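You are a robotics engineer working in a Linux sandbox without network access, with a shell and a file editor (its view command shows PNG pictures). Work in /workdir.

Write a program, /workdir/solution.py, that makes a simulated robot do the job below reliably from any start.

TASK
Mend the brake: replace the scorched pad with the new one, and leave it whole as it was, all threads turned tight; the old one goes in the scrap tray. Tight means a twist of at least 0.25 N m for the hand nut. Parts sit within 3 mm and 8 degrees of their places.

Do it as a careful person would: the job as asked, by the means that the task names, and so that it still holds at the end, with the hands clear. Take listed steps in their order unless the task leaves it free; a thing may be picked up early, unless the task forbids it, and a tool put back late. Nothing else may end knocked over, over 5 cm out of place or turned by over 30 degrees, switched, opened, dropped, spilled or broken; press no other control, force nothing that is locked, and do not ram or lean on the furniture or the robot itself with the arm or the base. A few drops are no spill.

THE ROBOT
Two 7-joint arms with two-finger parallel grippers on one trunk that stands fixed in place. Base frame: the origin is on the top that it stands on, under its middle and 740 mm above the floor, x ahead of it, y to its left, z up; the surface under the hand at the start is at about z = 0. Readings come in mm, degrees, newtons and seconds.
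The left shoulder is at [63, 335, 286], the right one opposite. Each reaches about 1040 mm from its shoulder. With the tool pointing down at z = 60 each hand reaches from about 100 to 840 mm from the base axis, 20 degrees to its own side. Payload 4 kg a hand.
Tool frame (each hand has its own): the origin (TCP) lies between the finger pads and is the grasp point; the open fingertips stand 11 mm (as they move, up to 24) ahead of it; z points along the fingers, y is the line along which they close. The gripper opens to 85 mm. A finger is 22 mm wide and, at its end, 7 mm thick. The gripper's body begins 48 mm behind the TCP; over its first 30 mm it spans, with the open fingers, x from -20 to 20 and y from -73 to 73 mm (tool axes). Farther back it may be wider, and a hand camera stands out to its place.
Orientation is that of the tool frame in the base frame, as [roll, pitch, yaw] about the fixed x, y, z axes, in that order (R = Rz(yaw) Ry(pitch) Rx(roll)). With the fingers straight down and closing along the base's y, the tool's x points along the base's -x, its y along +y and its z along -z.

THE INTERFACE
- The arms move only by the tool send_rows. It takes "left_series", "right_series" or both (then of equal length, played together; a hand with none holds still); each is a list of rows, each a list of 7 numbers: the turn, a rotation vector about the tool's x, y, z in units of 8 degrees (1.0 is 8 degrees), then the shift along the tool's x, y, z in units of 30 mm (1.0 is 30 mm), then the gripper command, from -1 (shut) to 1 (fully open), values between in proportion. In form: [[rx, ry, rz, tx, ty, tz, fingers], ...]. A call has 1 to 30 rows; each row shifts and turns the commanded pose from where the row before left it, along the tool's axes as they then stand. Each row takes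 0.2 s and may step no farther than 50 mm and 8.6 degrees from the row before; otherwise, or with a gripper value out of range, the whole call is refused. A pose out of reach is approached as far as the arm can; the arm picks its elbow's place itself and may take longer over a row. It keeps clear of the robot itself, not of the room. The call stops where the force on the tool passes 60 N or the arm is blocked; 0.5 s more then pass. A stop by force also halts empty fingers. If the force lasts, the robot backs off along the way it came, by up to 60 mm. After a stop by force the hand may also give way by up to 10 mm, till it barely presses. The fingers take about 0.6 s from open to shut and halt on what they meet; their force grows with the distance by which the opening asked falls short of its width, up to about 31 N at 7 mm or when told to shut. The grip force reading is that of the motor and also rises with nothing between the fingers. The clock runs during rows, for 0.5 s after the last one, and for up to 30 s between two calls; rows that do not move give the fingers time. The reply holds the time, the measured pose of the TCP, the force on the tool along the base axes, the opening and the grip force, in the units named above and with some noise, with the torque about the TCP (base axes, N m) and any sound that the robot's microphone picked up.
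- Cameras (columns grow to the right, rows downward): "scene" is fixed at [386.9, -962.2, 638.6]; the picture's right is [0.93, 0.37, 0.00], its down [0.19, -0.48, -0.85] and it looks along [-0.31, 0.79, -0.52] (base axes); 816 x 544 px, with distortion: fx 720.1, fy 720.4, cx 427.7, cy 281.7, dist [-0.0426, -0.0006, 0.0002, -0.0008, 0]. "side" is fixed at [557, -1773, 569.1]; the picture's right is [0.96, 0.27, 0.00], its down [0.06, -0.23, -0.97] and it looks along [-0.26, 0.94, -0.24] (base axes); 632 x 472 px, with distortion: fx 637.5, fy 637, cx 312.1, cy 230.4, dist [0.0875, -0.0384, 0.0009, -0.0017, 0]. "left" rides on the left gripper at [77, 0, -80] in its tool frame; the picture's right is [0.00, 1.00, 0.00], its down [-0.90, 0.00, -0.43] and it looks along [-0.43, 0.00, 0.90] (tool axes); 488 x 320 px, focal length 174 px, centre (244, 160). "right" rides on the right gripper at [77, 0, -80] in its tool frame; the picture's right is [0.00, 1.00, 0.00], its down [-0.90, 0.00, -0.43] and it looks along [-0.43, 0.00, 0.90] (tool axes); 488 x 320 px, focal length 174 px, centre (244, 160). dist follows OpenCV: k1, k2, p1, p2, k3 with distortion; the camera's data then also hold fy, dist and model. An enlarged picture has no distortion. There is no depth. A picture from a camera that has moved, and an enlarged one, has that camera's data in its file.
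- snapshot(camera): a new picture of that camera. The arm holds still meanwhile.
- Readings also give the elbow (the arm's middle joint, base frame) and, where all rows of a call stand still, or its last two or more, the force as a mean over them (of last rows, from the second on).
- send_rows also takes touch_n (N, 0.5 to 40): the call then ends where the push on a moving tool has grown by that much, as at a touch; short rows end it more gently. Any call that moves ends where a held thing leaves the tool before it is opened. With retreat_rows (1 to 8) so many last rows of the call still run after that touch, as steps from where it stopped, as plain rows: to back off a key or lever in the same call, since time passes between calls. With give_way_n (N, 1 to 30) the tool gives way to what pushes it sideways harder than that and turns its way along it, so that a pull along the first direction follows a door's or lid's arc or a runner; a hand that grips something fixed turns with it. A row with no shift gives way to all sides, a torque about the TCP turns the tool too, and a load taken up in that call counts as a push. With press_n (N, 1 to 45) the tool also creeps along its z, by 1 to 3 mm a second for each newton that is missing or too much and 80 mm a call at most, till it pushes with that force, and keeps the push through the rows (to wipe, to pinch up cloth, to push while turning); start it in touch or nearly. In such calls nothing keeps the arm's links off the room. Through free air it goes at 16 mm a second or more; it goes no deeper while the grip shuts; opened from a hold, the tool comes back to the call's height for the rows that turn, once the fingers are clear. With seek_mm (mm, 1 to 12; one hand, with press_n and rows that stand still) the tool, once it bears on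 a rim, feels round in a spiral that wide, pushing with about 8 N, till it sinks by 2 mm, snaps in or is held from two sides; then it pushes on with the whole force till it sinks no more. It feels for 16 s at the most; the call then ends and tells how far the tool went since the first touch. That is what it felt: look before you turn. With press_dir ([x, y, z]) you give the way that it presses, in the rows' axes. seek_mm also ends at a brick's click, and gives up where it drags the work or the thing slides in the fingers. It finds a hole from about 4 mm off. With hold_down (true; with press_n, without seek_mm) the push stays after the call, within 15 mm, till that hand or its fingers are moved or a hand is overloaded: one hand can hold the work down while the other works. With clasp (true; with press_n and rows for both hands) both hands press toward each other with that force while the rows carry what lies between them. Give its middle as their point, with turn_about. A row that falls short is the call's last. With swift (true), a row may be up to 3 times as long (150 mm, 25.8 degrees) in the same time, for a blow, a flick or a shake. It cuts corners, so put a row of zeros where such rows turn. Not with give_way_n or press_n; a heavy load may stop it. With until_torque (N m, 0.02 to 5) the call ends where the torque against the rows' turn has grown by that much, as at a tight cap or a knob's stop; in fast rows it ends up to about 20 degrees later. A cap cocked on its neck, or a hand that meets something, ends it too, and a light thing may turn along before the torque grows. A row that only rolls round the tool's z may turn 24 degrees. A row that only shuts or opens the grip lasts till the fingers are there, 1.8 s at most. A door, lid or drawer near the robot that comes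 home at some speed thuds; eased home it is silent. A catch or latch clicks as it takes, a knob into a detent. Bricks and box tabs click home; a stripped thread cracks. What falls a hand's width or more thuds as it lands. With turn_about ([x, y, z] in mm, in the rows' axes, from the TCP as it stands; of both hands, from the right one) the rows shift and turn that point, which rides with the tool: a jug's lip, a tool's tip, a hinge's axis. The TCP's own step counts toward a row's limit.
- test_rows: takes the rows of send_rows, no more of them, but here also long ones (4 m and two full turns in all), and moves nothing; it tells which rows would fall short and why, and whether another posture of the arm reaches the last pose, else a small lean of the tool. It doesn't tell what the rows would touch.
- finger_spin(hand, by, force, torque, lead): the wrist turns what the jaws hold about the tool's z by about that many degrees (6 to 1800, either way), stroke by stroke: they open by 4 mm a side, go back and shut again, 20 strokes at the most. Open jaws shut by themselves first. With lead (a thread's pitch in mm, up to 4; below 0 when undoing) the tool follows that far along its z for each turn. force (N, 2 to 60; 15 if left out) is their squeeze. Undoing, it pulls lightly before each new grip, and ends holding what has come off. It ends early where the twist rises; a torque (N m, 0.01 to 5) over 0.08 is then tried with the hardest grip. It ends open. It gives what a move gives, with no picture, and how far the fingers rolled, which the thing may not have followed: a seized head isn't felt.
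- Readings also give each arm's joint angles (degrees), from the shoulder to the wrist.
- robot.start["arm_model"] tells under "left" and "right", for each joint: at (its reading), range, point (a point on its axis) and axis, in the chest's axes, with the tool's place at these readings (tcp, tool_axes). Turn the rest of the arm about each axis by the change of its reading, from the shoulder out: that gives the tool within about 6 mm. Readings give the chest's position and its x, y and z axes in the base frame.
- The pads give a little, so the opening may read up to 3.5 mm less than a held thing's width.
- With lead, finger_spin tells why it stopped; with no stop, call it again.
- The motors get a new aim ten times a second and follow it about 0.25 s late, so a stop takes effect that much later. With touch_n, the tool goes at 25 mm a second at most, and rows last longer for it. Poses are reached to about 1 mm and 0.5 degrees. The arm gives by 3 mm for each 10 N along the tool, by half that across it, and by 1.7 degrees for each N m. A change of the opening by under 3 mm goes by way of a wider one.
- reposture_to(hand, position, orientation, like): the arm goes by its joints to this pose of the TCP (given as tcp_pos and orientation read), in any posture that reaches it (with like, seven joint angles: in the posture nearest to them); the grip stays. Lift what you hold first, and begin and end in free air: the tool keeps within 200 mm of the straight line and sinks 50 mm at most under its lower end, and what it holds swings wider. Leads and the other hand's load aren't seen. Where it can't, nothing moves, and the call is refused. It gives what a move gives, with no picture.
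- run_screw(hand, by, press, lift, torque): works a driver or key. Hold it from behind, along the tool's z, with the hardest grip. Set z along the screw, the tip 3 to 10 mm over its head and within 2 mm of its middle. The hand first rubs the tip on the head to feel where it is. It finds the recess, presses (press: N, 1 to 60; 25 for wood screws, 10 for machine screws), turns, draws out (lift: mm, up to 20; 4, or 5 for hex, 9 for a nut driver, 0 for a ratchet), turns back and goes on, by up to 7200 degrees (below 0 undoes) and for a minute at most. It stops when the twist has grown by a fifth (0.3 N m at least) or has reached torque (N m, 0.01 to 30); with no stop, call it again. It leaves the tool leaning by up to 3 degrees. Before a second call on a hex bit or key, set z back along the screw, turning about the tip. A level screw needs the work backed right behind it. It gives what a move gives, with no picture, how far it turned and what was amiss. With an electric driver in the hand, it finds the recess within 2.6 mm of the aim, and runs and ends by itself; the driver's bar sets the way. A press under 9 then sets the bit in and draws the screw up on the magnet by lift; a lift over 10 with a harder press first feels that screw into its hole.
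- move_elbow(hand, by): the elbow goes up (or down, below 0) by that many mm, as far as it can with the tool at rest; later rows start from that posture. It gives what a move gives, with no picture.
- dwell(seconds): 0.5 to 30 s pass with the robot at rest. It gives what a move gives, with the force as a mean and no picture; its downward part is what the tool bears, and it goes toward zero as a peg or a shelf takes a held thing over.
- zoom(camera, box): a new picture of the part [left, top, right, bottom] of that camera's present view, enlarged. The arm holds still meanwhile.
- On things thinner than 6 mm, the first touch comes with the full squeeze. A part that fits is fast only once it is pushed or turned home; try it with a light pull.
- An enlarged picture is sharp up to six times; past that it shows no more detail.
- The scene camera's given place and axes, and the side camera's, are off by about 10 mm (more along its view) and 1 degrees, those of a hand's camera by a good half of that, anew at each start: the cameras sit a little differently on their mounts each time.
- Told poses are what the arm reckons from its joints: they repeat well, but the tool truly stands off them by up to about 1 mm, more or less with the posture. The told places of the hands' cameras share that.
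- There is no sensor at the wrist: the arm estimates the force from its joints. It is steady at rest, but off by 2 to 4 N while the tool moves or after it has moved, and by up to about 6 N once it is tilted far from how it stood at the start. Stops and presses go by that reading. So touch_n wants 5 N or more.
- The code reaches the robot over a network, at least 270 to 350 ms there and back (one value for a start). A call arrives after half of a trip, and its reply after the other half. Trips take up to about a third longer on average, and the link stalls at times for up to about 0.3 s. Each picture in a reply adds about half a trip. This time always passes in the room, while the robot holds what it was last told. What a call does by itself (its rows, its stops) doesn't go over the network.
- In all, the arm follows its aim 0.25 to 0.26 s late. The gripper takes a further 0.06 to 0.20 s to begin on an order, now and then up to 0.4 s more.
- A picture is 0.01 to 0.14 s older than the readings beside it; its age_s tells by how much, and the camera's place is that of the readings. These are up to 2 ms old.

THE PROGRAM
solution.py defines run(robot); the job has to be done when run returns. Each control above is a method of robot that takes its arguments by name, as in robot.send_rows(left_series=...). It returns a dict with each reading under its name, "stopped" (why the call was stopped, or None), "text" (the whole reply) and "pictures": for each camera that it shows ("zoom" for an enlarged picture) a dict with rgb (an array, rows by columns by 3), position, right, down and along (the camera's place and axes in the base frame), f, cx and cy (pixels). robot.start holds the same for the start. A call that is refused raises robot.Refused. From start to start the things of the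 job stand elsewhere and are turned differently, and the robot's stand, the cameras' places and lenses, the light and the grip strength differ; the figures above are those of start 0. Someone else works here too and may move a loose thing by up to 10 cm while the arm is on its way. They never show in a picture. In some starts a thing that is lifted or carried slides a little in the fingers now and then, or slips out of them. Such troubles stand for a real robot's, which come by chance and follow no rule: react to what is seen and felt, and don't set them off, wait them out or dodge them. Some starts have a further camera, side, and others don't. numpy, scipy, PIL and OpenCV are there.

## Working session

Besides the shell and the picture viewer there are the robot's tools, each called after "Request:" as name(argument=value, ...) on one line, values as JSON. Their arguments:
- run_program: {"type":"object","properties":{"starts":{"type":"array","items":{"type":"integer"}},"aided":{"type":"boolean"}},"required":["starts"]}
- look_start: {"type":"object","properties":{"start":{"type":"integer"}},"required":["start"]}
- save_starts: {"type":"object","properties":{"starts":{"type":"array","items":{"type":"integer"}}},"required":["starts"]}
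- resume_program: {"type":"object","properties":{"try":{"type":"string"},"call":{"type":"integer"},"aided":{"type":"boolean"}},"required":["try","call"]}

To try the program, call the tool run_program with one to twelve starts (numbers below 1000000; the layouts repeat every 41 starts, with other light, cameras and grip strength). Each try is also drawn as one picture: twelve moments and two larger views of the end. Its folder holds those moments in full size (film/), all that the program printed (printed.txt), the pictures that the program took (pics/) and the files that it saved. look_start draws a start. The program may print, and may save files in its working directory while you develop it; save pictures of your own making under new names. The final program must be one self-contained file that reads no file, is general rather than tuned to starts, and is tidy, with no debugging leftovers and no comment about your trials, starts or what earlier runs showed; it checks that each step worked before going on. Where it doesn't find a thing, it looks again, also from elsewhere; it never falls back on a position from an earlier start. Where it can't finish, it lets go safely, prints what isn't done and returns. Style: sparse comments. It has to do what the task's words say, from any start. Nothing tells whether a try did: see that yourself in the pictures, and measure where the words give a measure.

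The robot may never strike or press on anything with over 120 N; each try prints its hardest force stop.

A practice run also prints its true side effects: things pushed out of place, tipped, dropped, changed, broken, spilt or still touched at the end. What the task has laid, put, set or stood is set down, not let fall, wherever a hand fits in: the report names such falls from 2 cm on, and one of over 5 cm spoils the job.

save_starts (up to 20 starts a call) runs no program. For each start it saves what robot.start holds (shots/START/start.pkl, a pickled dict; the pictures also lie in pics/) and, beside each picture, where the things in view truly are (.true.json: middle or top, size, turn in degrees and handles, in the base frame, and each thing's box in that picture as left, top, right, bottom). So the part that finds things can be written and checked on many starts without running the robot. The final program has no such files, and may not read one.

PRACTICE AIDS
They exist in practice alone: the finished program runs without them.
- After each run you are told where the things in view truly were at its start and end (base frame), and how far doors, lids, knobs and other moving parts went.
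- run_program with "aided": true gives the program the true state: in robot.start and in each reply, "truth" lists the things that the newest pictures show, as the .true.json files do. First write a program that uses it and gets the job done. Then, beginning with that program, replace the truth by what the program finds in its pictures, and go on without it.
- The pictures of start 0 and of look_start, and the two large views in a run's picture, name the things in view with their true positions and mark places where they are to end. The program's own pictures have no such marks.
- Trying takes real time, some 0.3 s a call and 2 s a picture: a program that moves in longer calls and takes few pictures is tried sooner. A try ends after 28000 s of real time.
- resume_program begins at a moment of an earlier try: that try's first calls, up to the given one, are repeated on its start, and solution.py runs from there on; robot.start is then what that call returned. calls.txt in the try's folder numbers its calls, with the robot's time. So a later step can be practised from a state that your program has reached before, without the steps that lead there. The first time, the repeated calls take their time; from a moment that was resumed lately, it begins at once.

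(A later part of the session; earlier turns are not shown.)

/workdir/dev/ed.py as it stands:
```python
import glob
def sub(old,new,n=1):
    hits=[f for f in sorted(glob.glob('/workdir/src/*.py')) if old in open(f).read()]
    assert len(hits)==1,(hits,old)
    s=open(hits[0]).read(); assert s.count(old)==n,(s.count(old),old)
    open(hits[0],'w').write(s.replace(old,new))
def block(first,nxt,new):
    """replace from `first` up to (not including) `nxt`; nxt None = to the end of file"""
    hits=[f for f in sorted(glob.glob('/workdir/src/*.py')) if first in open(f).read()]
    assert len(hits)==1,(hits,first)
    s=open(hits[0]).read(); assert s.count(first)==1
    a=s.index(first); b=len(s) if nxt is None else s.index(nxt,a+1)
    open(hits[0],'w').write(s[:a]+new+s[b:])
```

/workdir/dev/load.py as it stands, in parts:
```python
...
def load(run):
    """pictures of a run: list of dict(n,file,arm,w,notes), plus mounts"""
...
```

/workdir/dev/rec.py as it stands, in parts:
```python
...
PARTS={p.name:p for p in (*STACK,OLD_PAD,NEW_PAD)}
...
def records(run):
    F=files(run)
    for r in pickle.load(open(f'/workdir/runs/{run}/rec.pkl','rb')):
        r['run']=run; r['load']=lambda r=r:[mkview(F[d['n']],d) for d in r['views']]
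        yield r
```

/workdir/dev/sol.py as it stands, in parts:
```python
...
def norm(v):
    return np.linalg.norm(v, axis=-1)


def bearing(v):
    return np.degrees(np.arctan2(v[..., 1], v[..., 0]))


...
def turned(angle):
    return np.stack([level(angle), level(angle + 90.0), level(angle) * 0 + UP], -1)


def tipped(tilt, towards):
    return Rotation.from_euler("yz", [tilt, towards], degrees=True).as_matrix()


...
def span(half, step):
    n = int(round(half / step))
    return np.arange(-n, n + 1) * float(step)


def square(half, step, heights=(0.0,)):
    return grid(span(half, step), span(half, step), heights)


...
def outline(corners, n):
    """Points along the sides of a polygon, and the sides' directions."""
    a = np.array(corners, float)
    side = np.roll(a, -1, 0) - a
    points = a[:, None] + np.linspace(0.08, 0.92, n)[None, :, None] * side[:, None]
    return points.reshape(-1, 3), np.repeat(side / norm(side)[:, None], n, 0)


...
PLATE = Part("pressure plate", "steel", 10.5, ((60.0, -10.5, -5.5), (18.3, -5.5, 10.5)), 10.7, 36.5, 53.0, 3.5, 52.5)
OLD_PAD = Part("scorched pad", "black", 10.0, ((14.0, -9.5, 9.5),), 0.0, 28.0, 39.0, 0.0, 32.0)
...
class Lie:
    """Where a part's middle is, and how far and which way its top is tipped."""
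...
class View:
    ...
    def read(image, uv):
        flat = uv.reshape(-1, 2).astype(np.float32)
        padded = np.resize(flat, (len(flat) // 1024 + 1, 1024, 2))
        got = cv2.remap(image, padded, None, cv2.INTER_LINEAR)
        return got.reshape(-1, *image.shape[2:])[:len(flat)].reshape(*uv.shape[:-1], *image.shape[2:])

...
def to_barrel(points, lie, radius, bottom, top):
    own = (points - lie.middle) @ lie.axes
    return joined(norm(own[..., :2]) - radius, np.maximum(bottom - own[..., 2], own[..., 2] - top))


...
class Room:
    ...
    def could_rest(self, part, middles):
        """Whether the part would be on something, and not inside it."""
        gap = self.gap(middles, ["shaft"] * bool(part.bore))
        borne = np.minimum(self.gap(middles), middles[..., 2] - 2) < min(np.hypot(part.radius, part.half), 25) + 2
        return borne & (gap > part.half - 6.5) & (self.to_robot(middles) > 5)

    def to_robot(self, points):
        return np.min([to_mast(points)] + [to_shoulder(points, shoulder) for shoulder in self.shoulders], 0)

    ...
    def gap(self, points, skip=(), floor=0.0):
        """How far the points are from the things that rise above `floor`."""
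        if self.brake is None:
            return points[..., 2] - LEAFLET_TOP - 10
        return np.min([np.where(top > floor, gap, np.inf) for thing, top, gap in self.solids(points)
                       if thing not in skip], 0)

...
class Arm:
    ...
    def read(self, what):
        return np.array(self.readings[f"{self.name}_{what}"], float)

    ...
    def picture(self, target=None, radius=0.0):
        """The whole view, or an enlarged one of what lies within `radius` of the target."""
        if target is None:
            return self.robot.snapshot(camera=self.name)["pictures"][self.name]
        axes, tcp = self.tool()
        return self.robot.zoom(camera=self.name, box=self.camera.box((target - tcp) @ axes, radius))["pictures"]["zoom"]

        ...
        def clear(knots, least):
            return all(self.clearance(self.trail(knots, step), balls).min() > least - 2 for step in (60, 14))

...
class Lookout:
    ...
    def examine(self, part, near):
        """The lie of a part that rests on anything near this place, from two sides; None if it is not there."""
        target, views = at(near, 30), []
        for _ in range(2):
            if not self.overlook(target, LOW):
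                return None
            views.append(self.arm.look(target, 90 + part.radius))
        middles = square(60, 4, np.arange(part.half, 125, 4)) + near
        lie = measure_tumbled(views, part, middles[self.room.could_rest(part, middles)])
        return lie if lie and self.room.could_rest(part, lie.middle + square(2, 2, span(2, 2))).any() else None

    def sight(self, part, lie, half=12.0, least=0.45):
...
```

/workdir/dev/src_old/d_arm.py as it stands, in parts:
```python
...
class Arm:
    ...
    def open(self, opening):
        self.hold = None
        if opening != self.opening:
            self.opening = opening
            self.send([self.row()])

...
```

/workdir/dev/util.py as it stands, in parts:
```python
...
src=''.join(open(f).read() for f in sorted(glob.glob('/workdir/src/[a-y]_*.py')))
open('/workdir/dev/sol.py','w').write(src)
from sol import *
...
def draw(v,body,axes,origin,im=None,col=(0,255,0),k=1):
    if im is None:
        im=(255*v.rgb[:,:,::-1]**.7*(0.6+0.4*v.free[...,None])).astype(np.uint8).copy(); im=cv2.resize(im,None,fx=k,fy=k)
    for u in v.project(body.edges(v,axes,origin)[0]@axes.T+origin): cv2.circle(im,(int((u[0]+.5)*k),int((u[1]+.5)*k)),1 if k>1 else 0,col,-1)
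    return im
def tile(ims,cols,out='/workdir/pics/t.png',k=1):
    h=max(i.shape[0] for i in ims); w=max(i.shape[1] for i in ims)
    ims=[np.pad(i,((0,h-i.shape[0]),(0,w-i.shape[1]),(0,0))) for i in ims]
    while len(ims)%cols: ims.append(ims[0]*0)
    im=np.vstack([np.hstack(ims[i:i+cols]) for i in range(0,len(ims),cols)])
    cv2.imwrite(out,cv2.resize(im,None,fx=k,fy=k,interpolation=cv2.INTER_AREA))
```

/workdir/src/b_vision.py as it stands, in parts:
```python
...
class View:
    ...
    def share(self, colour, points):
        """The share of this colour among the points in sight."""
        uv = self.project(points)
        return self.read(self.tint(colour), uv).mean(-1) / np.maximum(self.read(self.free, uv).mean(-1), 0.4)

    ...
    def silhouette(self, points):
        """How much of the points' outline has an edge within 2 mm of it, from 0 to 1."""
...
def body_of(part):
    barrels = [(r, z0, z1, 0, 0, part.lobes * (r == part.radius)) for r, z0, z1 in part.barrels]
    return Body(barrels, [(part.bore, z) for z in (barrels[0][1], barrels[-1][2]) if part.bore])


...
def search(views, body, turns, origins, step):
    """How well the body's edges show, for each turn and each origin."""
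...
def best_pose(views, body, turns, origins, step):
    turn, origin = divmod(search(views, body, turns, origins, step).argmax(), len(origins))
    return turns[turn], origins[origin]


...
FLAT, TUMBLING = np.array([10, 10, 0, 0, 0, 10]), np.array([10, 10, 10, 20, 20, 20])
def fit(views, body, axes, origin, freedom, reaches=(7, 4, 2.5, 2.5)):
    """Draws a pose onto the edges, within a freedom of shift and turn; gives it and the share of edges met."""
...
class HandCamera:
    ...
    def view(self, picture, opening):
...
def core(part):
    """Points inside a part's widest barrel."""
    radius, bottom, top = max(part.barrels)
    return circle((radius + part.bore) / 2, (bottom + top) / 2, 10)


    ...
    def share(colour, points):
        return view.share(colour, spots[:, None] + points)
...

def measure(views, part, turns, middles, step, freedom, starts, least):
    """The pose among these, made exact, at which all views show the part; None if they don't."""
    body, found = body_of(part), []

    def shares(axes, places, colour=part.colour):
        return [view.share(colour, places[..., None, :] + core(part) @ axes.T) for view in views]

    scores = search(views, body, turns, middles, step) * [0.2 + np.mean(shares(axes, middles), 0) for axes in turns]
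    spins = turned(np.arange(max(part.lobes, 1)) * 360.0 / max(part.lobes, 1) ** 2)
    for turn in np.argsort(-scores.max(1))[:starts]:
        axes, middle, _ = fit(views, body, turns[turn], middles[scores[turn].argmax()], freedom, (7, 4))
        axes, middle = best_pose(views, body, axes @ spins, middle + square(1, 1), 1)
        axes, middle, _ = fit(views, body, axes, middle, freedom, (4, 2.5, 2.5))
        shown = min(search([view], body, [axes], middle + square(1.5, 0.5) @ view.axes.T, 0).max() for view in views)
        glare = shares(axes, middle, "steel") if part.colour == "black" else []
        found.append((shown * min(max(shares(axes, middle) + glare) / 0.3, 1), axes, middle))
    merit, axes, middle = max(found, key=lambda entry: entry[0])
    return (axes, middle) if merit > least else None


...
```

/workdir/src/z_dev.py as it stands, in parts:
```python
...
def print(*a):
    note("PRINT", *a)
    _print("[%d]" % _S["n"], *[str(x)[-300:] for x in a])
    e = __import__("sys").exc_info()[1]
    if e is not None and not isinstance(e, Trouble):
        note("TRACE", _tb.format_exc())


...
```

```bash
cd /workdir && cat src/z_dev.py dev/t_sil.py dev/t_sil2.py dev/re_m.py dev/rec.py dev/L dev/st.py
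```

```text
# ======== development only
import traceback as _tb, pickle as _pickle, time as _time
np.set_printoptions(precision=1, suppress=True, linewidth=220)
_S = {"clock": 0, "n": 0, "truth": {}, "job": None, "met": [], "rec": [], "faults": []}
_FAULTS = __FAULTS__


def _fmt(a):
    if isinstance(a, Lie):
        return "%s tilt %.0f/%.0f" % (a.middle, a.tilt, a.towards)
    return "%.2f" % a if isinstance(a, (float, np.floating)) else a.name if isinstance(a, Part) else str(a)


def note(*a):
    _print("[%d %.0f]" % (_S["n"], _S["clock"]), *map(_fmt, a), file=_log, flush=True)


_print, _log = print, open("log.txt", "w")


def print(*a):
    note("PRINT", *a)
    _print("[%d]" % _S["n"], *[str(x)[-300:] for x in a])
    e = __import__("sys").exc_info()[1]
    if e is not None and not isinstance(e, Trouble):
        note("TRACE", _tb.format_exc())


def _true(part):
    t = _S["truth"].get(part.name)
    return t and (t["centre"], t["tilt"], t["yaw"])


def _wrap(owner, name, after=None, before=None):
    f = owner[name] if isinstance(owner, dict) else getattr(owner, name)

    def g(*a, **k):
        if before:
            before(*a, **k)
        r = f(*a, **k)
        if after:
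            after(r, *a, **k)
        return r
    if isinstance(owner, dict):
        owner[name] = g
    else:
        setattr(owner, name, g)


def _mets():
    m, _S["met"] = _S["met"], []
    return "met " + " ".join("%.2f" % v for v in m)


def _keep(kind, views, part, arg, r):
    _S["rec"].append(dict(kind=kind, n=_S["n"], part=part.name, truth=_S["truth"].get(part.name), arg=arg, got=r and vars(r),
                          views=[dict(n=v._n, eye=v.eye, axes=v.axes, grey=v.grey, free=np.packbits(v.free > 0)) for v in views]))


_G = globals()
_wrap(View, "__init__", lambda r, v, p: setattr(v, "_n", p.get("_n", 0)))
_wrap(_G, "fit", lambda r, *a: _S["met"].append(r[2]) if len(a) > 5 and len(a[5]) > 3 else None)
_wrap(_G, "search", lambda r, *a: _S["met"].append(r.max()) if a[4] == 0 else None)
_wrap(_G, "measure_shifted", lambda r, v, p, lie, half, *a: (note("shifted", p, lie.middle, half, "->", r, _mets(), "true", _true(p)),
                                                         _keep("shifted", [v], p, (vars(lie), half), r)), lambda *a: _mets())
_wrap(_G, "measure_tumbled", lambda r, v, p, m: (note("tumbled", p, len(m), "->", r, _mets(), "true", _true(p)),
                                                 _keep("tumbled", v, p, m.astype(np.float16), r)), lambda *a: _mets())
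_wrap(_G, "align", lambda r, *a: note("align", *r))
_wrap(_G, "vote", lambda r, v, *a, **k: note("vote", len(v), [p[:2] for p in r]))
_wrap(HandCamera, "calibrate", lambda r, c, *a: note("mount", c.eye - HAND_CAMERA, _mets()), lambda *a: _mets())
_wrap(Lookout, "place_brake", lambda r, j, *a: note("room", j.room.brake, "leaflet", j.room.leaflet, "reach", j.room.reach))
_wrap(Lookout, "centre_on_nut", lambda r, j: note("centred", j.room.brake, j.main.camera.eye - HAND_CAMERA, _true(NUT)))
_wrap(Job, "achieve", None, lambda j, s, *a: note("STEP", s.__name__, *a))
_wrap(Job, "__init__", lambda r, j, robot: _S.update(job=j))
_wrap(Arm, "feel_down", lambda r, a, h, *f: note("felt", h, r, a.hold and a.hold.part, a.hold and a.held_middle()))
_wrap(Arm, "take_hold", lambda r, a, p, lie: (note("HOLD", a.name, p, a.hold.offset, a.hold.lean, a.width), _S.update(holds=_S.get("holds", []) + [p.name], rows=0)))
_wrap(Arm, "lose_hold", None, lambda a: note("DROP", a.hold.part, a.held_middle()))


class _Spy:
    def __init__(self, robot):
        self._r, self.start, self.Refused = robot, robot.start, robot.Refused
        key = tuple(np.round(robot.start["right_tcp_pos"][:2]).astype(int))
        _S["faults"] = [list(f) for k, fs in _FAULTS.items() if norm(np.subtract(k, key)) < 2.5 for f in fs]

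    def _fault(self, kw):
        """(part, n-th hold, rows into the carry, lean): opens the fingers for a moment."""
        job = _S["job"]
        hold = job and job.arm.hold
        if not hold or len(kw) > 1:
            return kw
        (side, rows), = kw.items()
        for f in _S["faults"]:
            if f[0] == hold.part.name and _S["holds"].count(f[0]) == f[1] and _S["rows"] + len(rows) > f[2]:
                _S["faults"].remove(f)
                k = max(f[2] - _S["rows"], 0)
                note("INJECT", f)
                tip = [[0, np.sign(f[3]), 0, 0, 0, 0, -1]] * int(abs(f[3]) / 8)
                back = [[0, -np.sign(f[3]), 0, 0, 0, 0, -1]] * len(tip)
                loose = [[0, 0, 0, 0, 0, 0, (hold.part.width + 7) / 42.5 - 1]] + [[0] * 6 + [(hold.part.width + 7) / 42.5 - 1]] * 3
                for part in (rows[:k], tip, loose, [r[:6] + loose[0][6:] for r in back]):
                    if part:
                        self._r.send_rows(**{side: part})
                        _S["n"] += 1
                return {side: [[0, 0, 0, 0, 0, 0, -1]]}
        _S["rows"] += len(rows)
        return kw

    def __getattr__(self, name):
        def call(**kw):
            if name == "send_rows":
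                kw = self._fault(kw)
            r = getattr(self._r, name)(**kw)
            _S["n"] += 1
            _S["clock"] = r.get("clock", _S["clock"])
            for p in r.get("pictures", {}).values():
                p["_n"] = _S["n"]
            for t in r.get("truth", []):
                if "centre" in t:
                    old = _S["truth"].get(t["name"])
                    if old and t["name"] != "pad" and norm(np.subtract(old["centre"], t["centre"])) > 8 and max(old["foot_top_z"][0], t["foot_top_z"][0]) < 2:
                        note("MOVED", t["name"], old["centre"], t["centre"], "last seen", old["n"])
                    t["n"] = _S["n"]
                    _S["truth"][t["name"]] = t
            if name == "test_rows":
                if "fall short" in r["text"]:
                    note("   test:", r["text"][:170])
            elif name not in ("zoom", "snapshot"):
                h = kw.get("hand") or ("left" if "left_series" in kw else "right")
                extra = [l[:150] for l in r["text"].split("\n") if not l.startswith(("left_", "right_", "chest", "clock")) and "joints allow" not in l]
                opts = {k: v for k, v in kw.items() if not k.endswith("series") and k not in ("hand", "press_dir")}
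                note("  ", name[:4], h[0], len(kw.get(h + "_series", [])), opts or "", r[h + "_tcp_pos"], np.array(r[h + "_orientation"]), "F", r[h + "_contact_force"],
                     "Tz", r[h + "_torque"][2], "w", r[h + "_gripper_width"], "q3", r[h + "_joint angles"][2], extra or "")
            return r
        return call


_run = run


def run(robot):
    try:
        _run(_Spy(robot))
    except Exception:
        print(_tb.format_exc())
    _pickle.dump(_S["rec"], open("rec.pkl", "wb"))
from rec import *
import sol,itertools
def cands(views,part,middles,starts=10):
    steepest = 20 if part is PLATE else 90 if part.reversible else 180
    turns = [tipped(tilt, towards) for tilt in np.linspace(0, steepest, max(steepest // 22, 2) + 1)
             for towards in np.linspace(0, 360, int(1 + 16 * np.sin(np.radians(tilt)) ** 0.7), endpoint=False)]
    if part is not PLATE:
        ball = np.vstack([core(part), core(part)[:, ::-1]]) * 0.8
        filled = np.prod([0.1 + view.share(part.colour, middles[:, None] + ball) for view in views], 0)
        middles = middles[np.argsort(-filled)[:900]]
    body=body_of(part); out=[]
    sh=lambda axes,places,c=part.colour:[view.share(c, places[..., None, :] + core(part) @ axes.T) for view in views]
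    scores = search(views, body, turns, middles, 4.) * [0.2 + np.mean(sh(axes, middles), 0) for axes in turns]
    spins = turned(np.arange(max(part.lobes, 1)) * 360.0 / max(part.lobes, 1) ** 2)
    for turn in np.argsort(-scores.max(1))[:starts]:
        axes, middle, _ = fit(views, body, turns[turn], middles[scores[turn].argmax()], TUMBLING, (7, 4))
        axes, middle = best_pose(views, body, axes @ spins, middle + square(1, 1), 1)
        axes, middle, _ = fit(views, body, axes, middle, TUMBLING, (4, 2.5, 2.5))
        C=[];S=[]
        for v in views:
            P=middle + square(1.5, 0.5) @ v.axes.T; s=search([v], body, [axes], P, 0)[0]
            C.append(s.max()); S.append(v.silhouette(body.points@axes.T+P[s.argmax()]))
        out.append(dict(axes=axes,middle=middle,C=C,S=S,col=sh(axes,middle)))
    return out
if __name__=='__main__':
    runs=sorted(os.path.basename(d) for d in glob.glob('../runs/'+sys.argv[1])); k=int(sys.argv[2]); res=[]
    for run in runs[k::2]:
        for r in records(run):
            if r['kind']!='tumbled': continue
            res.append(dict(run=run,n=r['n'],part=r['part'],truth=r['truth'],c=cands(r['load'](),PARTS[r['part']],r['arg'].astype(float))))
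    pickle.dump(res,open(f'c{k}.pkl','wb'))
from rec import *
np.set_printoptions(precision=2)
R=pickle.load(open('c0.pkl','rb'))+pickle.load(open('c1.pkl','rb'))
rows=[]
for r in R:
    T=r['truth']
    def key(c): return np.mean(c['C'])+np.mean(c['S'])-0.1*abs(np.sin(2*np.arccos(np.clip(c['axes'][2,2],-1,1))))
    c=max(r['c'],key=key); ax=c['axes'][:,2]
    ta=level(T['yaw']+90.) if T['tilt']==90 else UP
    e=norm(c['middle']-T['centre']); ea=np.degrees(np.arccos(min(abs(ax@ta),1)))
    rows.append((min(c['S']),'%s:%d %s %s e%.0f a%.0f tilt%d S%s C%s col%s'%(r['run'][9:],r['n'],r['part'][-6:],'OK ' if e<8 else 'BAD',e,ea,T['tilt'],np.array(c['S']),np.array(c['C']),np.array(c['col']))))
for s,l in sorted(rows):
    if s<.97 or 'BAD' in l or ' tilt90' in l: print(l)
print(len(rows))
from rec import *
import sol
S=[]; _s=sol.search
def search2(*a):
    r=_s(*a)
    if a[4]==0: S.append(r.max())
    return r
sol.search=search2
def again(r):
    S.clear(); p=PARTS[r['part']]; V=r['load'](); t=time.time()
    g=sol.measure_shifted(V[0],p,Lie(**r['arg'][0]),r['arg'][1]) if r['kind']=='shifted' else sol.measure_tumbled(V,p,r['arg'].astype(float))
    m=np.reshape(S,(-1,len(V))).min(1)
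    return V,g,m,time.time()-t
if __name__=='__main__':
  for run in sys.argv[2:]:
    for r in records(run):
        if r['kind']=='shifted' and r['arg'][1] in (8,110) or r['kind'][0] not in sys.argv[1]: continue
        V,g,m,t=again(r); T=r['truth']
        print(run,r['n'],r['kind'][:4],'%-14s'%r['part'],g and (g.middle-T['centre'],round(g.tilt)),'true tilt',T['tilt'],' '.join('%.2f'%x for x in m),'%.1fs'%t)
from util import *
import os
PARTS={p.name:p for p in (*STACK,OLD_PAD,NEW_PAD)}
def files(run):
    d='/workdir/runs/'+run
    calls=[l.split() for l in open(d+'/calls.txt') if l.split() and l.split()[0].isdigit()]
    fs=[x[:-4] for x in sorted(glob.glob(d+'/pics/*.png')) if '/000_' not in x]
    ns=[int(c[0]) for c in calls if c[3] in('zoom','snapshot')]
    assert len(ns)==len(fs),(len(ns),len(fs))
    return dict(zip(ns,fs))
def mkview(f,d):
    v=View(pic(f)); v.eye,v.axes,v.grey,v.fixed=d['eye'],d['axes'],d['grey'],False
    v.free=np.unpackbits(d['free'])[:v.free.size].reshape(v.free.shape).astype(np.float32); v.file=f
    return v
def records(run):
    F=files(run)
    for r in pickle.load(open(f'/workdir/runs/{run}/rec.pkl','rb')):
        r['run']=run; r['load']=lambda r=r:[mkview(F[d['n']],d) for d in r['views']]
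        yield r
#!/bin/bash
# L run from to
awk -v a=$2 -v b=$3 '{n=substr($1,2)+0} n>=a && n<=b' /workdir/runs/$1/log.txt | sed -e 's/the commanded pose.*//; s/ q3 [-0-9.]*//; s/the force on the tool changed.*/touch/; s/  */ /g; s/ Tz [-0-9.]*//' | cut -c1-${4:-170}
from rec import *
import sol
def silhouette(view,part,axes,middle):
    rims=np.vstack([circle(r,z,48) for r,z0,z1 in part.barrels for z in (z0,z1)])
    hull=cv2.convexHull(view.project(rims@axes.T+middle).astype(np.float32))[:,0]
    closed=np.vstack([hull,hull[:1]]); s=np.r_[0,np.cumsum(norm(np.diff(closed,axis=0)))]
    t=np.linspace(0,s[-1],48,endpoint=False); uv=np.stack([np.interp(t,s,c) for c in closed.T],1)
    n=np.roll(uv,-1,0)-np.roll(uv,1,0); n=n[:,::-1]*[1,-1]/norm(n)[:,None]
    n*=np.sign(((uv-uv.mean(0))*n).sum(1))[:,None]
    return uv,n
def stats(views,part,axes,middle):
    body=body_of(part); out=[]
    for v in views:
        a,m,met=fit([v],body,axes,middle,np.array([2,2,2,0,0,0]),(3,2.5)) if len(views)>1 else (axes,middle,fit([v],body,axes,middle,np.zeros(6),(2.5,))[2])
        p,t=body.edges(v,a,m); c=v.contour(p@a.T+m,t@a.T,0.8)
        uv,n=silhouette(v,part,a,m); d=max(2.5*v.scale(m),2.5)
        i,o=uv-d*n,uv+d*n; fr=v.read(v.free,i)*v.read(v.free,o)
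        ti,to=v.read(v.tint(part.colour),i),v.read(v.tint(part.colour),o)
        con=np.clip(norm(v.read(v.tone,i)-v.read(v.tone,o))/0.3,0,1)
        w=max(fr.sum(),20)
        out.append([met,c,(ti*fr).sum()/w,(to*fr).sum()/w,(con*fr).sum()/w,v.share(part.colour,core(part)@a.T+m),norm(m-middle),fr.mean()])
    return np.array(out)
if __name__=='__main__':
  np.set_printoptions(precision=2)
  for run in sys.argv[1:]:
    for r in records(run):
        if not r['got']: continue
        if r['kind']=='shifted' and r['arg'][1]==8: continue
        p=PARTS[r['part']]; g=Lie(**r['got']); err=norm(g.middle-r['truth']['centre'])
        print(run[4:],r['n'],r['kind'][:4],'%-14s'%p.name,'OK ' if err<7 else 'BAD',*stats(r['load'](),p,g.axes,g.middle))
```

```bash
cd /workdir/dev && python - <<'P'
s=open('util.py').read()
s=s.replace("open('/workdir/dev/sol.py','w').write(src)","if open('/workdir/dev/sol.py').read()!=src: open('/workdir/dev/sol.py','w').write(src)")
open('util.py','w').write(s)
P
python -c "import util"; export OMP_NUM_THREADS=1 OPENBLAS_NUM_THREADS=1; time (python t_sil.py '01[56]_*' 0 & python t_sil.py '01[56]_*' 1; wait); python t_sil2.py
```

```text
4:255 nd nut BAD e1660 a58 tilt90 S[0.01 0.68] C[0.1  0.62] col[0.02 0.01]
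4:119 nd nut BAD e1454 a52 tilt90 S[0.13 0.6 ] C[0.11 0.56] col[0.98 1.  ]
8:311 nd nut BAD e345 a83 tilt90 S[0.47 0.14] C[0.51 0.1 ] col[0.08 0.65]
4:101 nd nut BAD e1598 a22 tilt90 S[0.14 0.6 ] C[0.11 0.66] col[0.12 0.  ]
17:259 spring BAD e238 a30 tilt90 S[0.16 0.71] C[0.09 0.61] col[0. 0.]
4:223 nd nut BAD e1673 a64 tilt90 S[0.64 0.16] C[0.51 0.18] col[0.01 0.24]
4:125 nd nut BAD e1677 a56 tilt90 S[0.8  0.17] C[0.73 0.12] col[0.03 0.22]
4:186 nd nut BAD e1669 a65 tilt90 S[0.17 0.78] C[0.09 0.67] col[0.17 0.17]
8:119  plate BAD e164 a17 tilt0 S[0.22 0.17] C[0.15 0.13] col[0.6  0.51]
4:241 nd nut BAD e1452 a57 tilt90 S[0.62 0.2 ] C[0.74 0.15] col[1.   0.89]
4:155 nd nut BAD e1608 a65 tilt90 S[0.82 0.23] C[0.69 0.1 ] col[0.   0.41]
4:95 nd nut BAD e1873 a18 tilt90 S[0.45 0.28] C[0.35 0.54] col[0.68 0.4 ]
4:179 nd nut BAD e1471 a89 tilt90 S[0.39 0.29] C[0.42 0.18] col[1.   0.99]
4:216 nd nut BAD e1601 a57 tilt90 S[0.68 0.29] C[0.58 0.26] col[0.  0.1]
8:294 nd nut BAD e258 a72 tilt90 S[0.76 0.31] C[0.34 0.15] col[0.7  0.06]
3:93 nd nut BAD e248 a87 tilt0 S[0.32 0.55] C[0.6  0.28] col[0.48 0.27]
4:149 nd nut BAD e1461 a47 tilt90 S[0.33 0.41] C[0.21 0.51] col[0.88 1.  ]
2:319 collar BAD e16 a62 tilt0 S[0.34 0.96] C[0.18 0.39] col[0.6 1. ]
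2:115 spring BAD e293 a66 tilt90 S[0.36 0.48] C[0.16 0.53] col[1.   0.98]
17:247 spring BAD e223 a6 tilt90 S[0.4  0.38] C[0.59 0.34] col[1. 1.]
8:269 nd nut BAD e341 a39 tilt90 S[0.77 0.38] C[0.71 0.1 ] col[0.  0.9]
17:253 spring BAD e34 a1 tilt90 S[0.93 0.43] C[0.67 0.17] col[0.77 0.3 ]
21:173 ed pad BAD e121 a90 tilt90 S[1.   0.44] C[0.52 0.21] col[0.2  0.14]
3:86 nd nut BAD e13 a83 tilt0 S[0.46 0.69] C[0.3  0.22] col[0.48 0.67]
2:127 spring BAD e28 a17 tilt90 S[0.7  0.47] C[0.27 0.34] col[0.87 0.4 ]
4:209 nd nut BAD e1466 a66 tilt90 S[0.5  0.47] C[0.42 0.26] col[0.99 0.99]
21:294 ed pad BAD e88 a24 tilt90 S[0.55 0.49] C[0.53 0.48] col[0.25 0.54]
21:249 ed pad BAD e89 a24 tilt90 S[0.54 0.5 ] C[0.53 0.49] col[0.18 0.49]
8:282 nd nut BAD e354 a88 tilt90 S[0.5  0.66] C[0.45 0.55] col[0.99 0.16]
4:247 nd nut BAD e1679 a63 tilt90 S[0.51 0.78] C[0.43 0.68] col[0.02 0.28]
4:168 nd nut BAD e1690 a83 tilt90 S[0.53 0.75] C[0.4  0.71] col[0.01 0.04]
8:300 nd nut BAD e322 a83 tilt90 S[0.59 0.53] C[0.43 0.38] col[0.   0.88]
4:107 nd nut BAD e1699 a86 tilt90 S[0.57 0.63] C[0.66 0.63] col[0. 0.]
4:89 nd nut BAD e1453 a36 tilt90 S[0.58 0.7 ] C[0.46 0.56] col[0.95 0.97]
4:192 nd nut BAD e1695 a83 tilt90 S[0.81 0.59] C[0.26 0.31] col[0.25 0.11]
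8:263 nd nut BAD e260 a47 tilt90 S[0.71 0.59] C[0.64 0.56] col[0.03 0.  ]
4:131 nd nut BAD e1664 a55 tilt90 S[0.8  0.59] C[0.37 0.26] col[0.03 0.38]
8:251 nd nut BAD e354 a90 tilt90 S[0.79 0.59] C[0.57 0.4 ] col[1.   0.09]
4:261 nd nut BAD e1705 a55 tilt90 S[0.66 0.6 ] C[0.49 0.4 ] col[0.03 0.49]
4:229 nd nut BAD e1711 a62 tilt90 S[0.6  0.69] C[0.48 0.5 ] col[0.16 0.  ]
21:179 ed pad BAD e118 a85 tilt90 S[0.71 0.62] C[0.33 0.27] col[0.01 0.42]
4:198 nd nut BAD e1708 a85 tilt90 S[0.76 0.63] C[0.59 0.52] col[0.   0.04]
21:320 ed pad OK  e8 a75 tilt90 S[0.64 0.91] C[0.47 0.49] col[0.94 0.84]
4:138 nd nut BAD e1702 a90 tilt90 S[0.66 0.75] C[0.54 0.61] col[0.1  0.02]
2:232 ew pad BAD e43 a81 tilt90 S[0.73 1.  ] C[0.38 0.75] col[1. 1.]
21:281 ed pad OK  e7 a7 tilt90 S[0.97 0.73] C[0.47 0.45] col[0.97 1.  ]
21:190 ed pad OK  e2 a1 tilt90 S[0.95 0.86] C[0.63 0.53] col[0.9 1. ]
21:269 ed pad OK  e5 a4 tilt90 S[0.87 0.94] C[0.43 0.58] col[1. 1.]
2:202 ew pad BAD e46 a89 tilt90 S[0.88 0.99] C[0.59 0.44] col[1. 1.]
4:162 nd nut BAD e1694 a61 tilt90 S[0.89 0.93] C[0.29 0.39] col[0.21 0.09]
8:257 nd nut OK  e4 a1 tilt90 S[0.98 0.89] C[0.58 0.57] col[0.96 0.9 ]
8:288 nd nut OK  e3 a1 tilt90 S[0.9  0.95] C[0.39 0.57] col[0.76 0.92]
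2:121 spring OK  e4 a20 tilt90 S[0.91 0.92] C[0.39 0.61] col[1. 1.]
8:317 nd nut OK  e2 a1 tilt90 S[1.   0.92] C[0.61 0.59] col[0.94 0.84]
21:167 ed pad OK  e2 a2 tilt90 S[0.93 0.98] C[0.58 0.65] col[0.85 0.97]
21:288 ed pad OK  e7 a6 tilt90 S[0.93 0.96] C[0.57 0.46] col[1.   0.99]
21:314 ed pad OK  e2 a3 tilt90 S[0.93 0.99] C[0.51 0.62] col[1.   0.92]
17:241 spring OK  e7 a4 tilt90 S[0.94 0.95] C[0.54 0.51] col[1. 1.]
2:325 collar OK  e2 a2 tilt0 S[0.95 0.94] C[0.61 0.65] col[0.86 0.9 ]
2:238 ew pad OK  e3 a3 tilt90 S[1.   0.95] C[0.6  0.58] col[1. 1.]
21:218 ed pad OK  e5 a5 tilt90 S[0.95 0.95] C[0.54 0.5 ] col[0.95 0.96]
4:33 ew pad OK  e4 a2 tilt0 S[0.97 0.95] C[0.63 0.47] col[1. 1.]
21:235 ed pad OK  e5 a6 tilt90 S[0.95 0.95] C[0.47 0.57] col[0.98 1.  ]
2:109 spring OK  e3 a6 tilt90 S[0.95 0.97] C[0.56 0.55] col[1. 1.]
3:99 nd nut OK  e1 a4 tilt0 S[0.97 0.95] C[0.56 0.59] col[0.8  0.78]
21:242 ed pad OK  e7 a3 tilt90 S[0.96 0.97] C[0.5  0.52] col[1.   0.98]
10:33 ew pad OK  e1 a1 tilt0 S[0.96 1.  ] C[0.69 0.71] col[1. 1.]
10:166 ew pad OK  e2 a1 tilt0 S[0.99 0.97] C[0.69 0.69] col[1. 1.]
2:138 spring OK  e1 a2 tilt90 S[0.97 0.98] C[0.63 0.62] col[1.   0.88]
17:271 spring OK  e3 a6 tilt90 S[0.99 0.98] C[0.61 0.54] col[1. 1.]
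2:219 ew pad OK  e1 a1 tilt90 S[0.98 0.99] C[0.66 0.62] col[1. 1.]
2:208 ew pad OK  e2 a2 tilt90 S[1.   0.99] C[0.64 0.63] col[1. 1.]
21:161 ed pad BAD e214 a72 tilt90 S[1. 1.] C[0.58 0.63] col[0.4 0.7]
102
real	2m3.707s
user	3m49.292s
sys	0m2.597s
```

```bash
cd /workdir/dev && cat t_lie.py; cat > t_v.py <<'P'
from rec import *
R=pickle.load(open('c0.pkl','rb'))+pickle.load(open('c1.pkl','rb'))
want=[('21',161),('2',202),('4',162),('2',232)]
ims=[]
for r in R:
    if (r['run'].split('_')[-1].replace('start',''),r['n']) not in want: continue
    rec=[x for x in records(r['run']) if x['n']==r['n'] and x['kind']=='tumbled'][0]
    def key(c): return np.mean(c['C'])+np.mean(c['S'])-0.1*abs(np.sin(2*np.arccos(np.clip(c['axes'][2,2],-1,1))))
    c=max(r['c'],key=key); print(r['run'],r['n'],c['middle'],r['truth']['centre'],rec['got'])
    for v in rec['load']():
        ims.append(draw(v,body_of(PARTS[r['part']]),c['axes'],c['middle']))
tile(ims,4,k=0.8)
P
python t_v.py
```

```text
from rec import *
def true_lie(r):
    T=r['truth']; return Lie(np.array(T['centre']),T['tilt'],T['yaw']+90 if T['tilt']==90 else 0)
def crop(v,p,g,half=42,size=300,extra=None):
    u=v.project(g.middle); k=size/(2*half*v.scale(g.middle))
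    M=np.array([[k,0,size/2-k*u[0]],[0,k,size/2-k*u[1]]])
    im=cv2.warpAffine((255*v.rgb[:,:,::-1]**.7*(0.6+0.4*v.free[...,None])).astype(np.uint8),M,(size,size),flags=cv2.INTER_CUBIC)
    for lie,col in ((g,(0,255,0)),(extra,(255,0,255))):
        if lie is None: continue
        for q in v.project(body_of(p).edges(v,lie.axes,lie.middle)[0]@lie.axes.T+lie.middle): cv2.circle(im,tuple(int(x) for x in M@[*q,1]),1,col,-1)
    return im
if __name__=='__main__':
    ims=[]
    for run,ns in (('016_start21',(167,190,269)),('016_start2',(109,138)),('016_start8',(257,288,317)),('016_start17',(241,271))):
        for r in records(run):
            if r['kind']=='tumbled' and r['n'] in ns:
                for v in r['load'](): ims.append(crop(v,PARTS[r['part']],true_lie(r)))
    for r in records('016_start21'):
        if r['kind']=='tumbled' and r['n'] in (161,249):
            for v in r['load'](): ims.append(crop(v,PARTS[r['part']],Lie(**r['got'])))
    tile(ims,6,k=0.85)
016_start21 161 [ 251.5 -171.    22.1] [62.0, -270.0, 14.0] {'middle': array([ 251. , -171.3,   21.7]), 'tilt': np.float64(21.310787208949804), 'towards': np.float64(-127.03998121842272)}
016_start4 162 [ 211.8 -282.3   96.9] [-1245.0, 2.0, -719.0] None
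016_start2 202 [109.8  74.1  42.2] [127.0, 32.0, 44.0] None
016_start2 232 [108.8  71.   40.1] [127.0, 32.0, 44.0] None
```

View /workdir/pics/t.png

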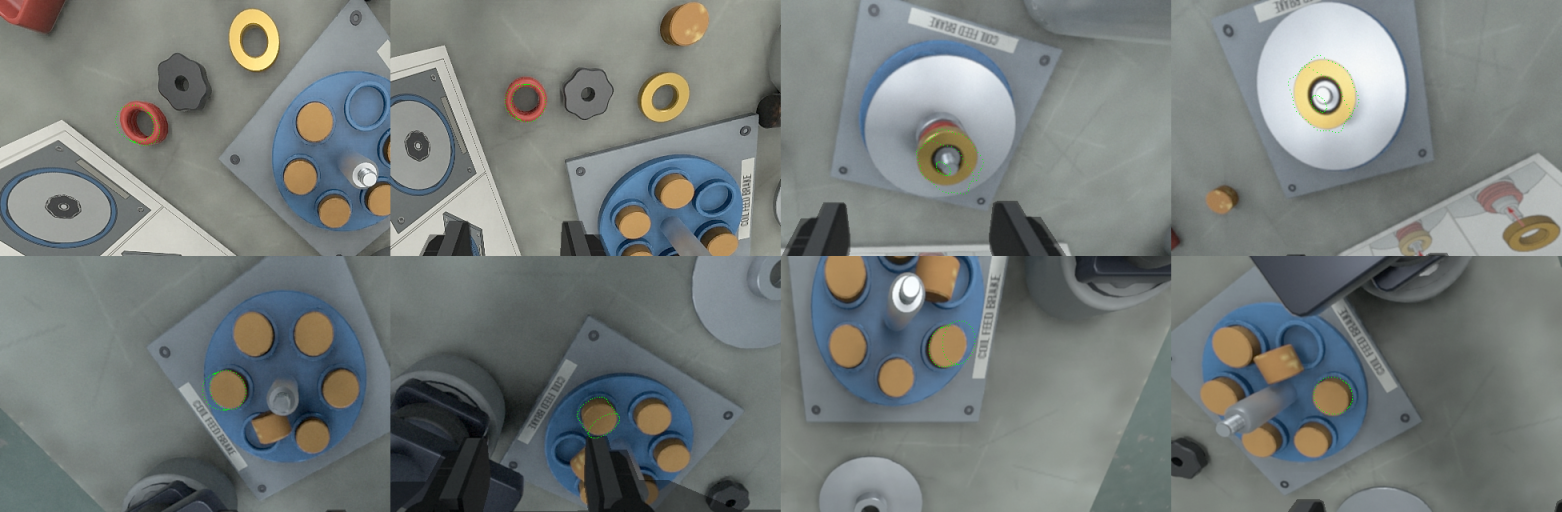

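```bash
cd /workdir/dev && python - <<'P'
from ed import *
block("def measure(views, part, turns", None, '''def colour_shares(views, part, colour, axes, middles):
    return [view.share(colour, middles[..., None, :] + core(part) @ axes.T) for view in views]


def best_fits(views, part, turns, middles, step, freedom, count):
    """The best of these poses of a part, made exact."""
    body = body_of(part)
    tinted = [0.2 + np.mean(colour_shares(views, part, part.colour, axes, middles), 0) for axes in turns]
    scores = search(views, body, turns, middles, step) * tinted
    spins = turned(np.arange(max(part.lobes, 1)) * 360.0 / max(part.lobes, 1) ** 2)
    for turn in np.argsort(-scores.max(1))[:count]:
        axes, middle, _ = fit(views, body, turns[turn], middles[scores[turn].argmax()], freedom, (7, 4))
        axes, middle = best_pose(views, body, axes @ spins, middle + square(1, 1), 1)
        yield fit(views, body, axes, middle, freedom, (4, 2.5, 2.5))[:2]


def evidence(view, part, axes, middle):
    """How well a view, within its own error, shows a part's edges and its outline."""
    body, middles = body_of(part), middle + square(1.5, 0.5) @ view.axes.T
    scores = search([view], body, [axes], middles, 0)[0]
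    return scores.max(), view.silhouette(body.points @ axes.T + middles[scores.argmax()])


def measure_shifted(view, part, lie, half, least=0.45):
    """The lie of a part that has at most been shifted by `half`; None if it is not there."""
    (axes, middle), = best_fits([view], part, [lie.axes], square(half, 2) + lie.middle, 2, FLAT, 1)
    colours = [part.colour] + ["steel"] * (part.colour == "black")      # black glares from straight above
    tinted = max(colour_shares([view], part, colour, axes, middle)[0] for colour in colours)
    if evidence(view, part, axes, middle)[0] * min(tinted / 0.3, 1) > least:
        return Lie(middle, lie.tilt, lie.towards)
    return None


def measure_tumbled(views, part, middles):
    """The lies, of any tilt and near these middles, in which all views show a part; the likeliest first."""
    steepest = 20 if part is PLATE else 90 if part.reversible else 180
    turns = [tipped(tilt, towards) for tilt in np.linspace(0, steepest, max(steepest // 22, 2) + 1)
             for towards in np.linspace(0, 360, int(1 + 16 * np.sin(np.radians(tilt)) ** 0.7), endpoint=False)]
    if part is not PLATE:
        ball = np.vstack([core(part), core(part)[:, ::-1]]) * 0.8
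        filled = np.prod([0.1 + view.share(part.colour, middles[:, None] + ball) for view in views], 0)
        middles = middles[np.argsort(-filled)[:900]]
    found = []
    for axes, middle in best_fits(views, part, turns, middles, 4.0, TUMBLING, 10):
        edges, outlines = np.transpose([evidence(view, part, axes, middle) for view in views])
        tinted = max(colour_shares(views, part, part.colour, axes, middle))
        if edges.min() > 0.33 and outlines.min() > 0.8 and tinted > 0.3:
            axis = axes[:, 2] * (-1 if part.reversible and axes[2, 2] < 0 else 1)
            tilt = np.degrees(np.arccos(np.clip(axis[2], -1, 1)))
            lie = Lie(middle, tilt, bearing(axis)) if tilt > (4 if part is PLATE else 14) else Lie(middle)
            found.append((edges.mean() + outlines.mean() - 0.1 * abs(np.sin(np.radians(2 * tilt))), lie))
    return [lie for _, lie in sorted(found, key=lambda entry: -entry[0])]
''')
sub('''        lie = measure_tumbled(views, part, middles[self.room.could_rest(part, middles)])
        return lie if lie and self.room.could_rest(part, lie.middle + square(2, 2, span(2, 2))).any() else None
''','''        lies = measure_tumbled(views, part, middles[self.room.could_rest(part, middles)])
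        return next((lie for lie in lies if self.room.admits(part, lie)), None)
''')
sub('''    def to_robot(self, points):''','''    def admits(self, part, lie):
        """Whether the part can lie like this, give or take the error of a picture."""
        sunk = -self.gap(core(part) @ lie.axes.T + lie.middle, ["shaft"]).min()
        return sunk < 3 and self.could_rest(part, lie.middle + square(2, 2, span(2, 2))).any()

    def to_robot(self, points):''')
P
python - <<'P'
import sys; sys.path.insert(0,'/workdir/dev')
from util import *
# the false spring match
lie=Lie(np.array([251.5,-171,22.1]),18,-127)
sp=Lie(np.array([251.5,-171,10.]))
print(np.sort(to_barrel(core(OLD_PAD)@lie.axes.T+lie.middle,sp,17.2,-8,8)-2.5))
P
```

```text
[-0.6 -0.1 -0.1  0.9  0.9  2.3  2.3  3.4  3.4  3.8]
```

```bash
cd /workdir/dev && python - <<'P'
from ed import *
sub('''        sunk = -self.gap(core(part) @ lie.axes.T + lie.middle, ["shaft"]).min()
        return sunk < 3 and self.could_rest''','''        sunk = -self.gap(0.8 * body_of(part).points @ lie.axes.T + lie.middle, ["shaft", "leaflet"]).min()
        return sunk < 6.5 and self.could_rest''')
P
cat > re_m.py <<'P'
from rec import *
import sol
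S=[]; _s=sol.evidence
def ev2(*a):
    r=_s(*a); S.append(r); return r
sol.evidence=ev2
if __name__=='__main__':
  rows=[]
  for run in sorted(os.path.basename(d) for d in glob.glob('../runs/'+sys.argv[1])):
    for r in records(run):
        if r['kind']!='shifted': continue
        S.clear(); p=PARTS[r['part']]; V=r['load'](); T=r['truth']
        g=sol.measure_shifted(V[0],p,Lie(**r['arg'][0]),r['arg'][1],0.0)
        e=norm(g.middle-T['centre']) if g else 999
        rows.append((S[0][0],'%s:%d %-14s %s C%.2f S%.2f e%.1f z%.0f tilt%d'%(run[4:],r['n'],r['part'],'OK ' if e<5 else 'BAD',*S[0],e,T['centre'][2],T['tilt']),e,S[0][1]))
  for c,l,e,s in sorted(rows):
    if c<0.58 or e>=5 or s<.85: print(l)
  print(len(rows))
P
export OMP_NUM_THREADS=1 OPENBLAS_NUM_THREADS=1; time python re_m.py '01[56]_*'
```

```text
start8:195 brake spring   BAD C0.05 S0.08 e999.0 z10 tilt0
start7:185 thrust collar  BAD C0.07 S0.02 e999.0 z5 tilt0
start1:158 new pad        BAD C0.10 S0.08 e999.0 z10 tilt0
start21:255 scorched pad   BAD C0.15 S0.26 e87.1 z14 tilt90
start10:152 new pad        BAD C0.19 S0.30 e999.0 z10 tilt0
start21:300 scorched pad   BAD C0.20 S0.47 e93.1 z14 tilt90
start8:178 new pad        OK  C0.31 S0.53 e0.2 z32 tilt0
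start19:148 new pad        BAD C0.37 S0.93 e999.0 z32 tilt0
start0:161 new pad        OK  C0.42 S0.74 e0.6 z32 tilt0
start3:179 new pad        OK  C0.44 S0.78 e0.5 z32 tilt0
start11:160 new pad        OK  C0.44 S0.89 e1.2 z32 tilt0
start28:155 new pad        OK  C0.45 S0.76 e0.6 z32 tilt0
start7:156 new pad        OK  C0.48 S0.91 e2.1 z32 tilt0
start8:320 hand nut       OK  C0.51 S0.98 e2.3 z21 tilt90
start2:296 brake spring   OK  C0.52 S0.93 e0.6 z73 tilt0
start13:177 pressure plate OK  C0.53 S0.95 e1.0 z53 tilt0
start0:175 pressure plate OK  C0.53 S0.94 e0.8 z53 tilt0
start8:192 pressure plate OK  C0.53 S0.91 e0.5 z53 tilt0
start17:36 hand nut       OK  C0.53 S1.00 e0.2 z102 tilt0
start17:177 scorched pad   OK  C0.53 S0.88 e0.5 z10 tilt0
start4:39 hand nut       OK  C0.54 S1.00 e1.5 z102 tilt0
start2:255 new pad        OK  C0.54 S1.00 e1.8 z10 tilt180
start3:205 brake spring   OK  C0.54 S0.94 e0.9 z73 tilt0
start1:206 brake spring   OK  C0.54 S0.91 e1.1 z73 tilt0
start17:155 scorched pad   OK  C0.54 S0.91 e0.4 z10 tilt0
start17:180 scorched pad   OK  C0.54 S0.87 e0.7 z10 tilt0
start8:217 brake spring   OK  C0.54 S0.93 e1.2 z73 tilt0
start19:183 brake spring   OK  C0.54 S0.96 e0.6 z73 tilt0
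start5:176 pressure plate OK  C0.54 S0.98 e1.0 z53 tilt0
start2:269 new pad        OK  C0.54 S0.81 e0.6 z32 tilt180
start17:158 scorched pad   OK  C0.54 S0.88 e0.3 z10 tilt0
start17:299 brake spring   OK  C0.55 S0.88 e1.0 z73 tilt180
start10:239 brake spring   OK  C0.55 S0.98 e0.5 z73 tilt0
start11:186 brake spring   OK  C0.55 S0.93 e0.7 z73 tilt0
start0:188 brake spring   OK  C0.55 S0.92 e0.4 z73 tilt0
start17:218 pressure plate OK  C0.55 S0.99 e1.1 z53 tilt0
start13:190 brake spring   OK  C0.55 S0.96 e1.6 z73 tilt0
start12:166 brake spring   OK  C0.56 S0.91 e0.5 z73 tilt0
start7:182 brake spring   OK  C0.56 S0.94 e1.9 z73 tilt0
start10:149 scorched pad   OK  C0.56 S0.99 e0.5 z14 tilt0
start7:169 pressure plate OK  C0.56 S0.99 e1.8 z53 tilt0
start3:192 pressure plate OK  C0.56 S0.96 e0.6 z53 tilt0
start28:181 brake spring   OK  C0.57 S0.93 e0.2 z73 tilt0
start5:189 brake spring   OK  C0.57 S0.90 e0.8 z73 tilt0
start10:226 pressure plate OK  C0.57 S1.00 e0.6 z53 tilt0
start19:39 hand nut       OK  C0.57 S0.99 e0.5 z102 tilt0
start13:38 hand nut       OK  C0.58 S1.00 e0.5 z102 tilt0
start8:38 hand nut       OK  C0.58 S0.99 e2.5 z102 tilt0
307
real	0m27.407s
user	0m24.944s
sys	0m0.650s
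```

```bash
cd /workdir/dev && cat > t_v.py <<'P'
from t_lie import *
ims=[]
for run,n in (('016_start8',178),('016_start19',148),('015_start0',161),('016_start3',179),('015_start11',160),('015_start28',155)):
    for r in records(run):
        if r['n']==n and r['kind']=='shifted':
            v=r['load']()[0]; p=PARTS[r['part']]
            ims.append(draw(v,body_of(p),np.eye(3),np.array(r['arg'][0]['middle']))); print(r['arg'],r['got'],r['truth']['centre'])
tile(ims,3,k=1)
P
python t_v.py; ./L 016_start19 140 150
```

```text
({'middle': array([111.6,  28.5,  32. ]), 'tilt': 0.0, 'towards': 0.0}, 12.0) {'middle': array([111.9,  28.2,  32. ]), 'tilt': 0.0, 'towards': 0.0} [112.0, 28.0, 32.0]
({'middle': array([111.8, -71.9,  32. ]), 'tilt': 0.0, 'towards': 0.0}, 12.0) None [112.0, -72.0, 32.0]
({'middle': array([  94.3, -219.6,   32. ]), 'tilt': 0.0, 'towards': 0.0}, 12.0) {'middle': array([  94.3, -219.5,   32. ]), 'tilt': 0.0, 'towards': 0.0} [94.0, -219.0, 32.0]
({'middle': array([  88. , -127.6,   32. ]), 'tilt': 0.0, 'towards': 0.0}, 12.0) {'middle': array([  87.6, -127.7,   32. ]), 'tilt': 0.0, 'towards': 0.0} [88.0, -128.0, 32.0]
({'middle': array([ 165.4, -289.3,   32. ]), 'tilt': 0.0, 'towards': 0.0}, 12.0) {'middle': array([ 166.1, -288.8,   32. ]), 'tilt': 0.0, 'towards': 0.0} [166.0, -290.0, 32.0]
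({'middle': array([169.5, 294.4,  32. ]), 'tilt': 0.0, 'towards': 0.0}, 12.0) {'middle': array([169.4, 294.9,  32. ]), 'tilt': 0.0, 'towards': 0.0} [170.0, 295.0, 32.0]
[140 298] send l 10 {'touch_n': 8.0} [48.8, -190.6, 32.9] [179.8 6. -14.8] F [-0.2, -0.4, 1.7] w 39.60 
[140 298] felt 34.00 -1.10 None None
[141 299] send l 1 [48.7, -190.9, 34.5] [179.8 6. -14.9] F [-0.3, 0.7, 3.4] w 27.60 
[141 299] HOLD left new pad [-0.4 0. 24.7] -6.00 27.60
[142 302] send l 8 {'touch_n': 22} [48.0, -191.0, 72.3] [179.8 5.9 -14.9] F [-0.2, 1.0, -0.8] w 27.60 
[144 304] send l 7 [114.6, -70.1, 94.3] [179.7 6.1 26.2] F [-0.4, -1.2, 0.0] w 27.60 
[145 308] send l 11 {'touch_n': 9} [114.2, -70.4, 56.5] [179.7 6.1 26.1] F [-1.7, 0.1, 2.5] w 27.60 ["stopped in row 11 (left hand): touch
[145 308] felt 50.50 6.00 new pad [111.5 -71.8 32. ]
[146 309] send l 1 [114.2, -70.4, 56.4] [179.7 6.1 26.1] F [-2.1, 0.0, 1.4] w 39.30 
[147 310] send l 3 [114.4, -70.5, 94.7] [179.7 6.1 26.1] F [-1.2, 1.1, -0.7] w 39.30 
[148 310] shifted new pad [111.8 -71.9 32. ] 12.00 -> None met 0.36 true ([112.0, -72.0, 32.0], 0, -142.0)
[148 310] PRINT Setback: the new pad is not where it should be.
[150 314] send l 7 [150.9, -70.9, 300.7] [179.8 0.4 30.1] F [-0.6, -0.3, -0.5] w 39.30 
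```

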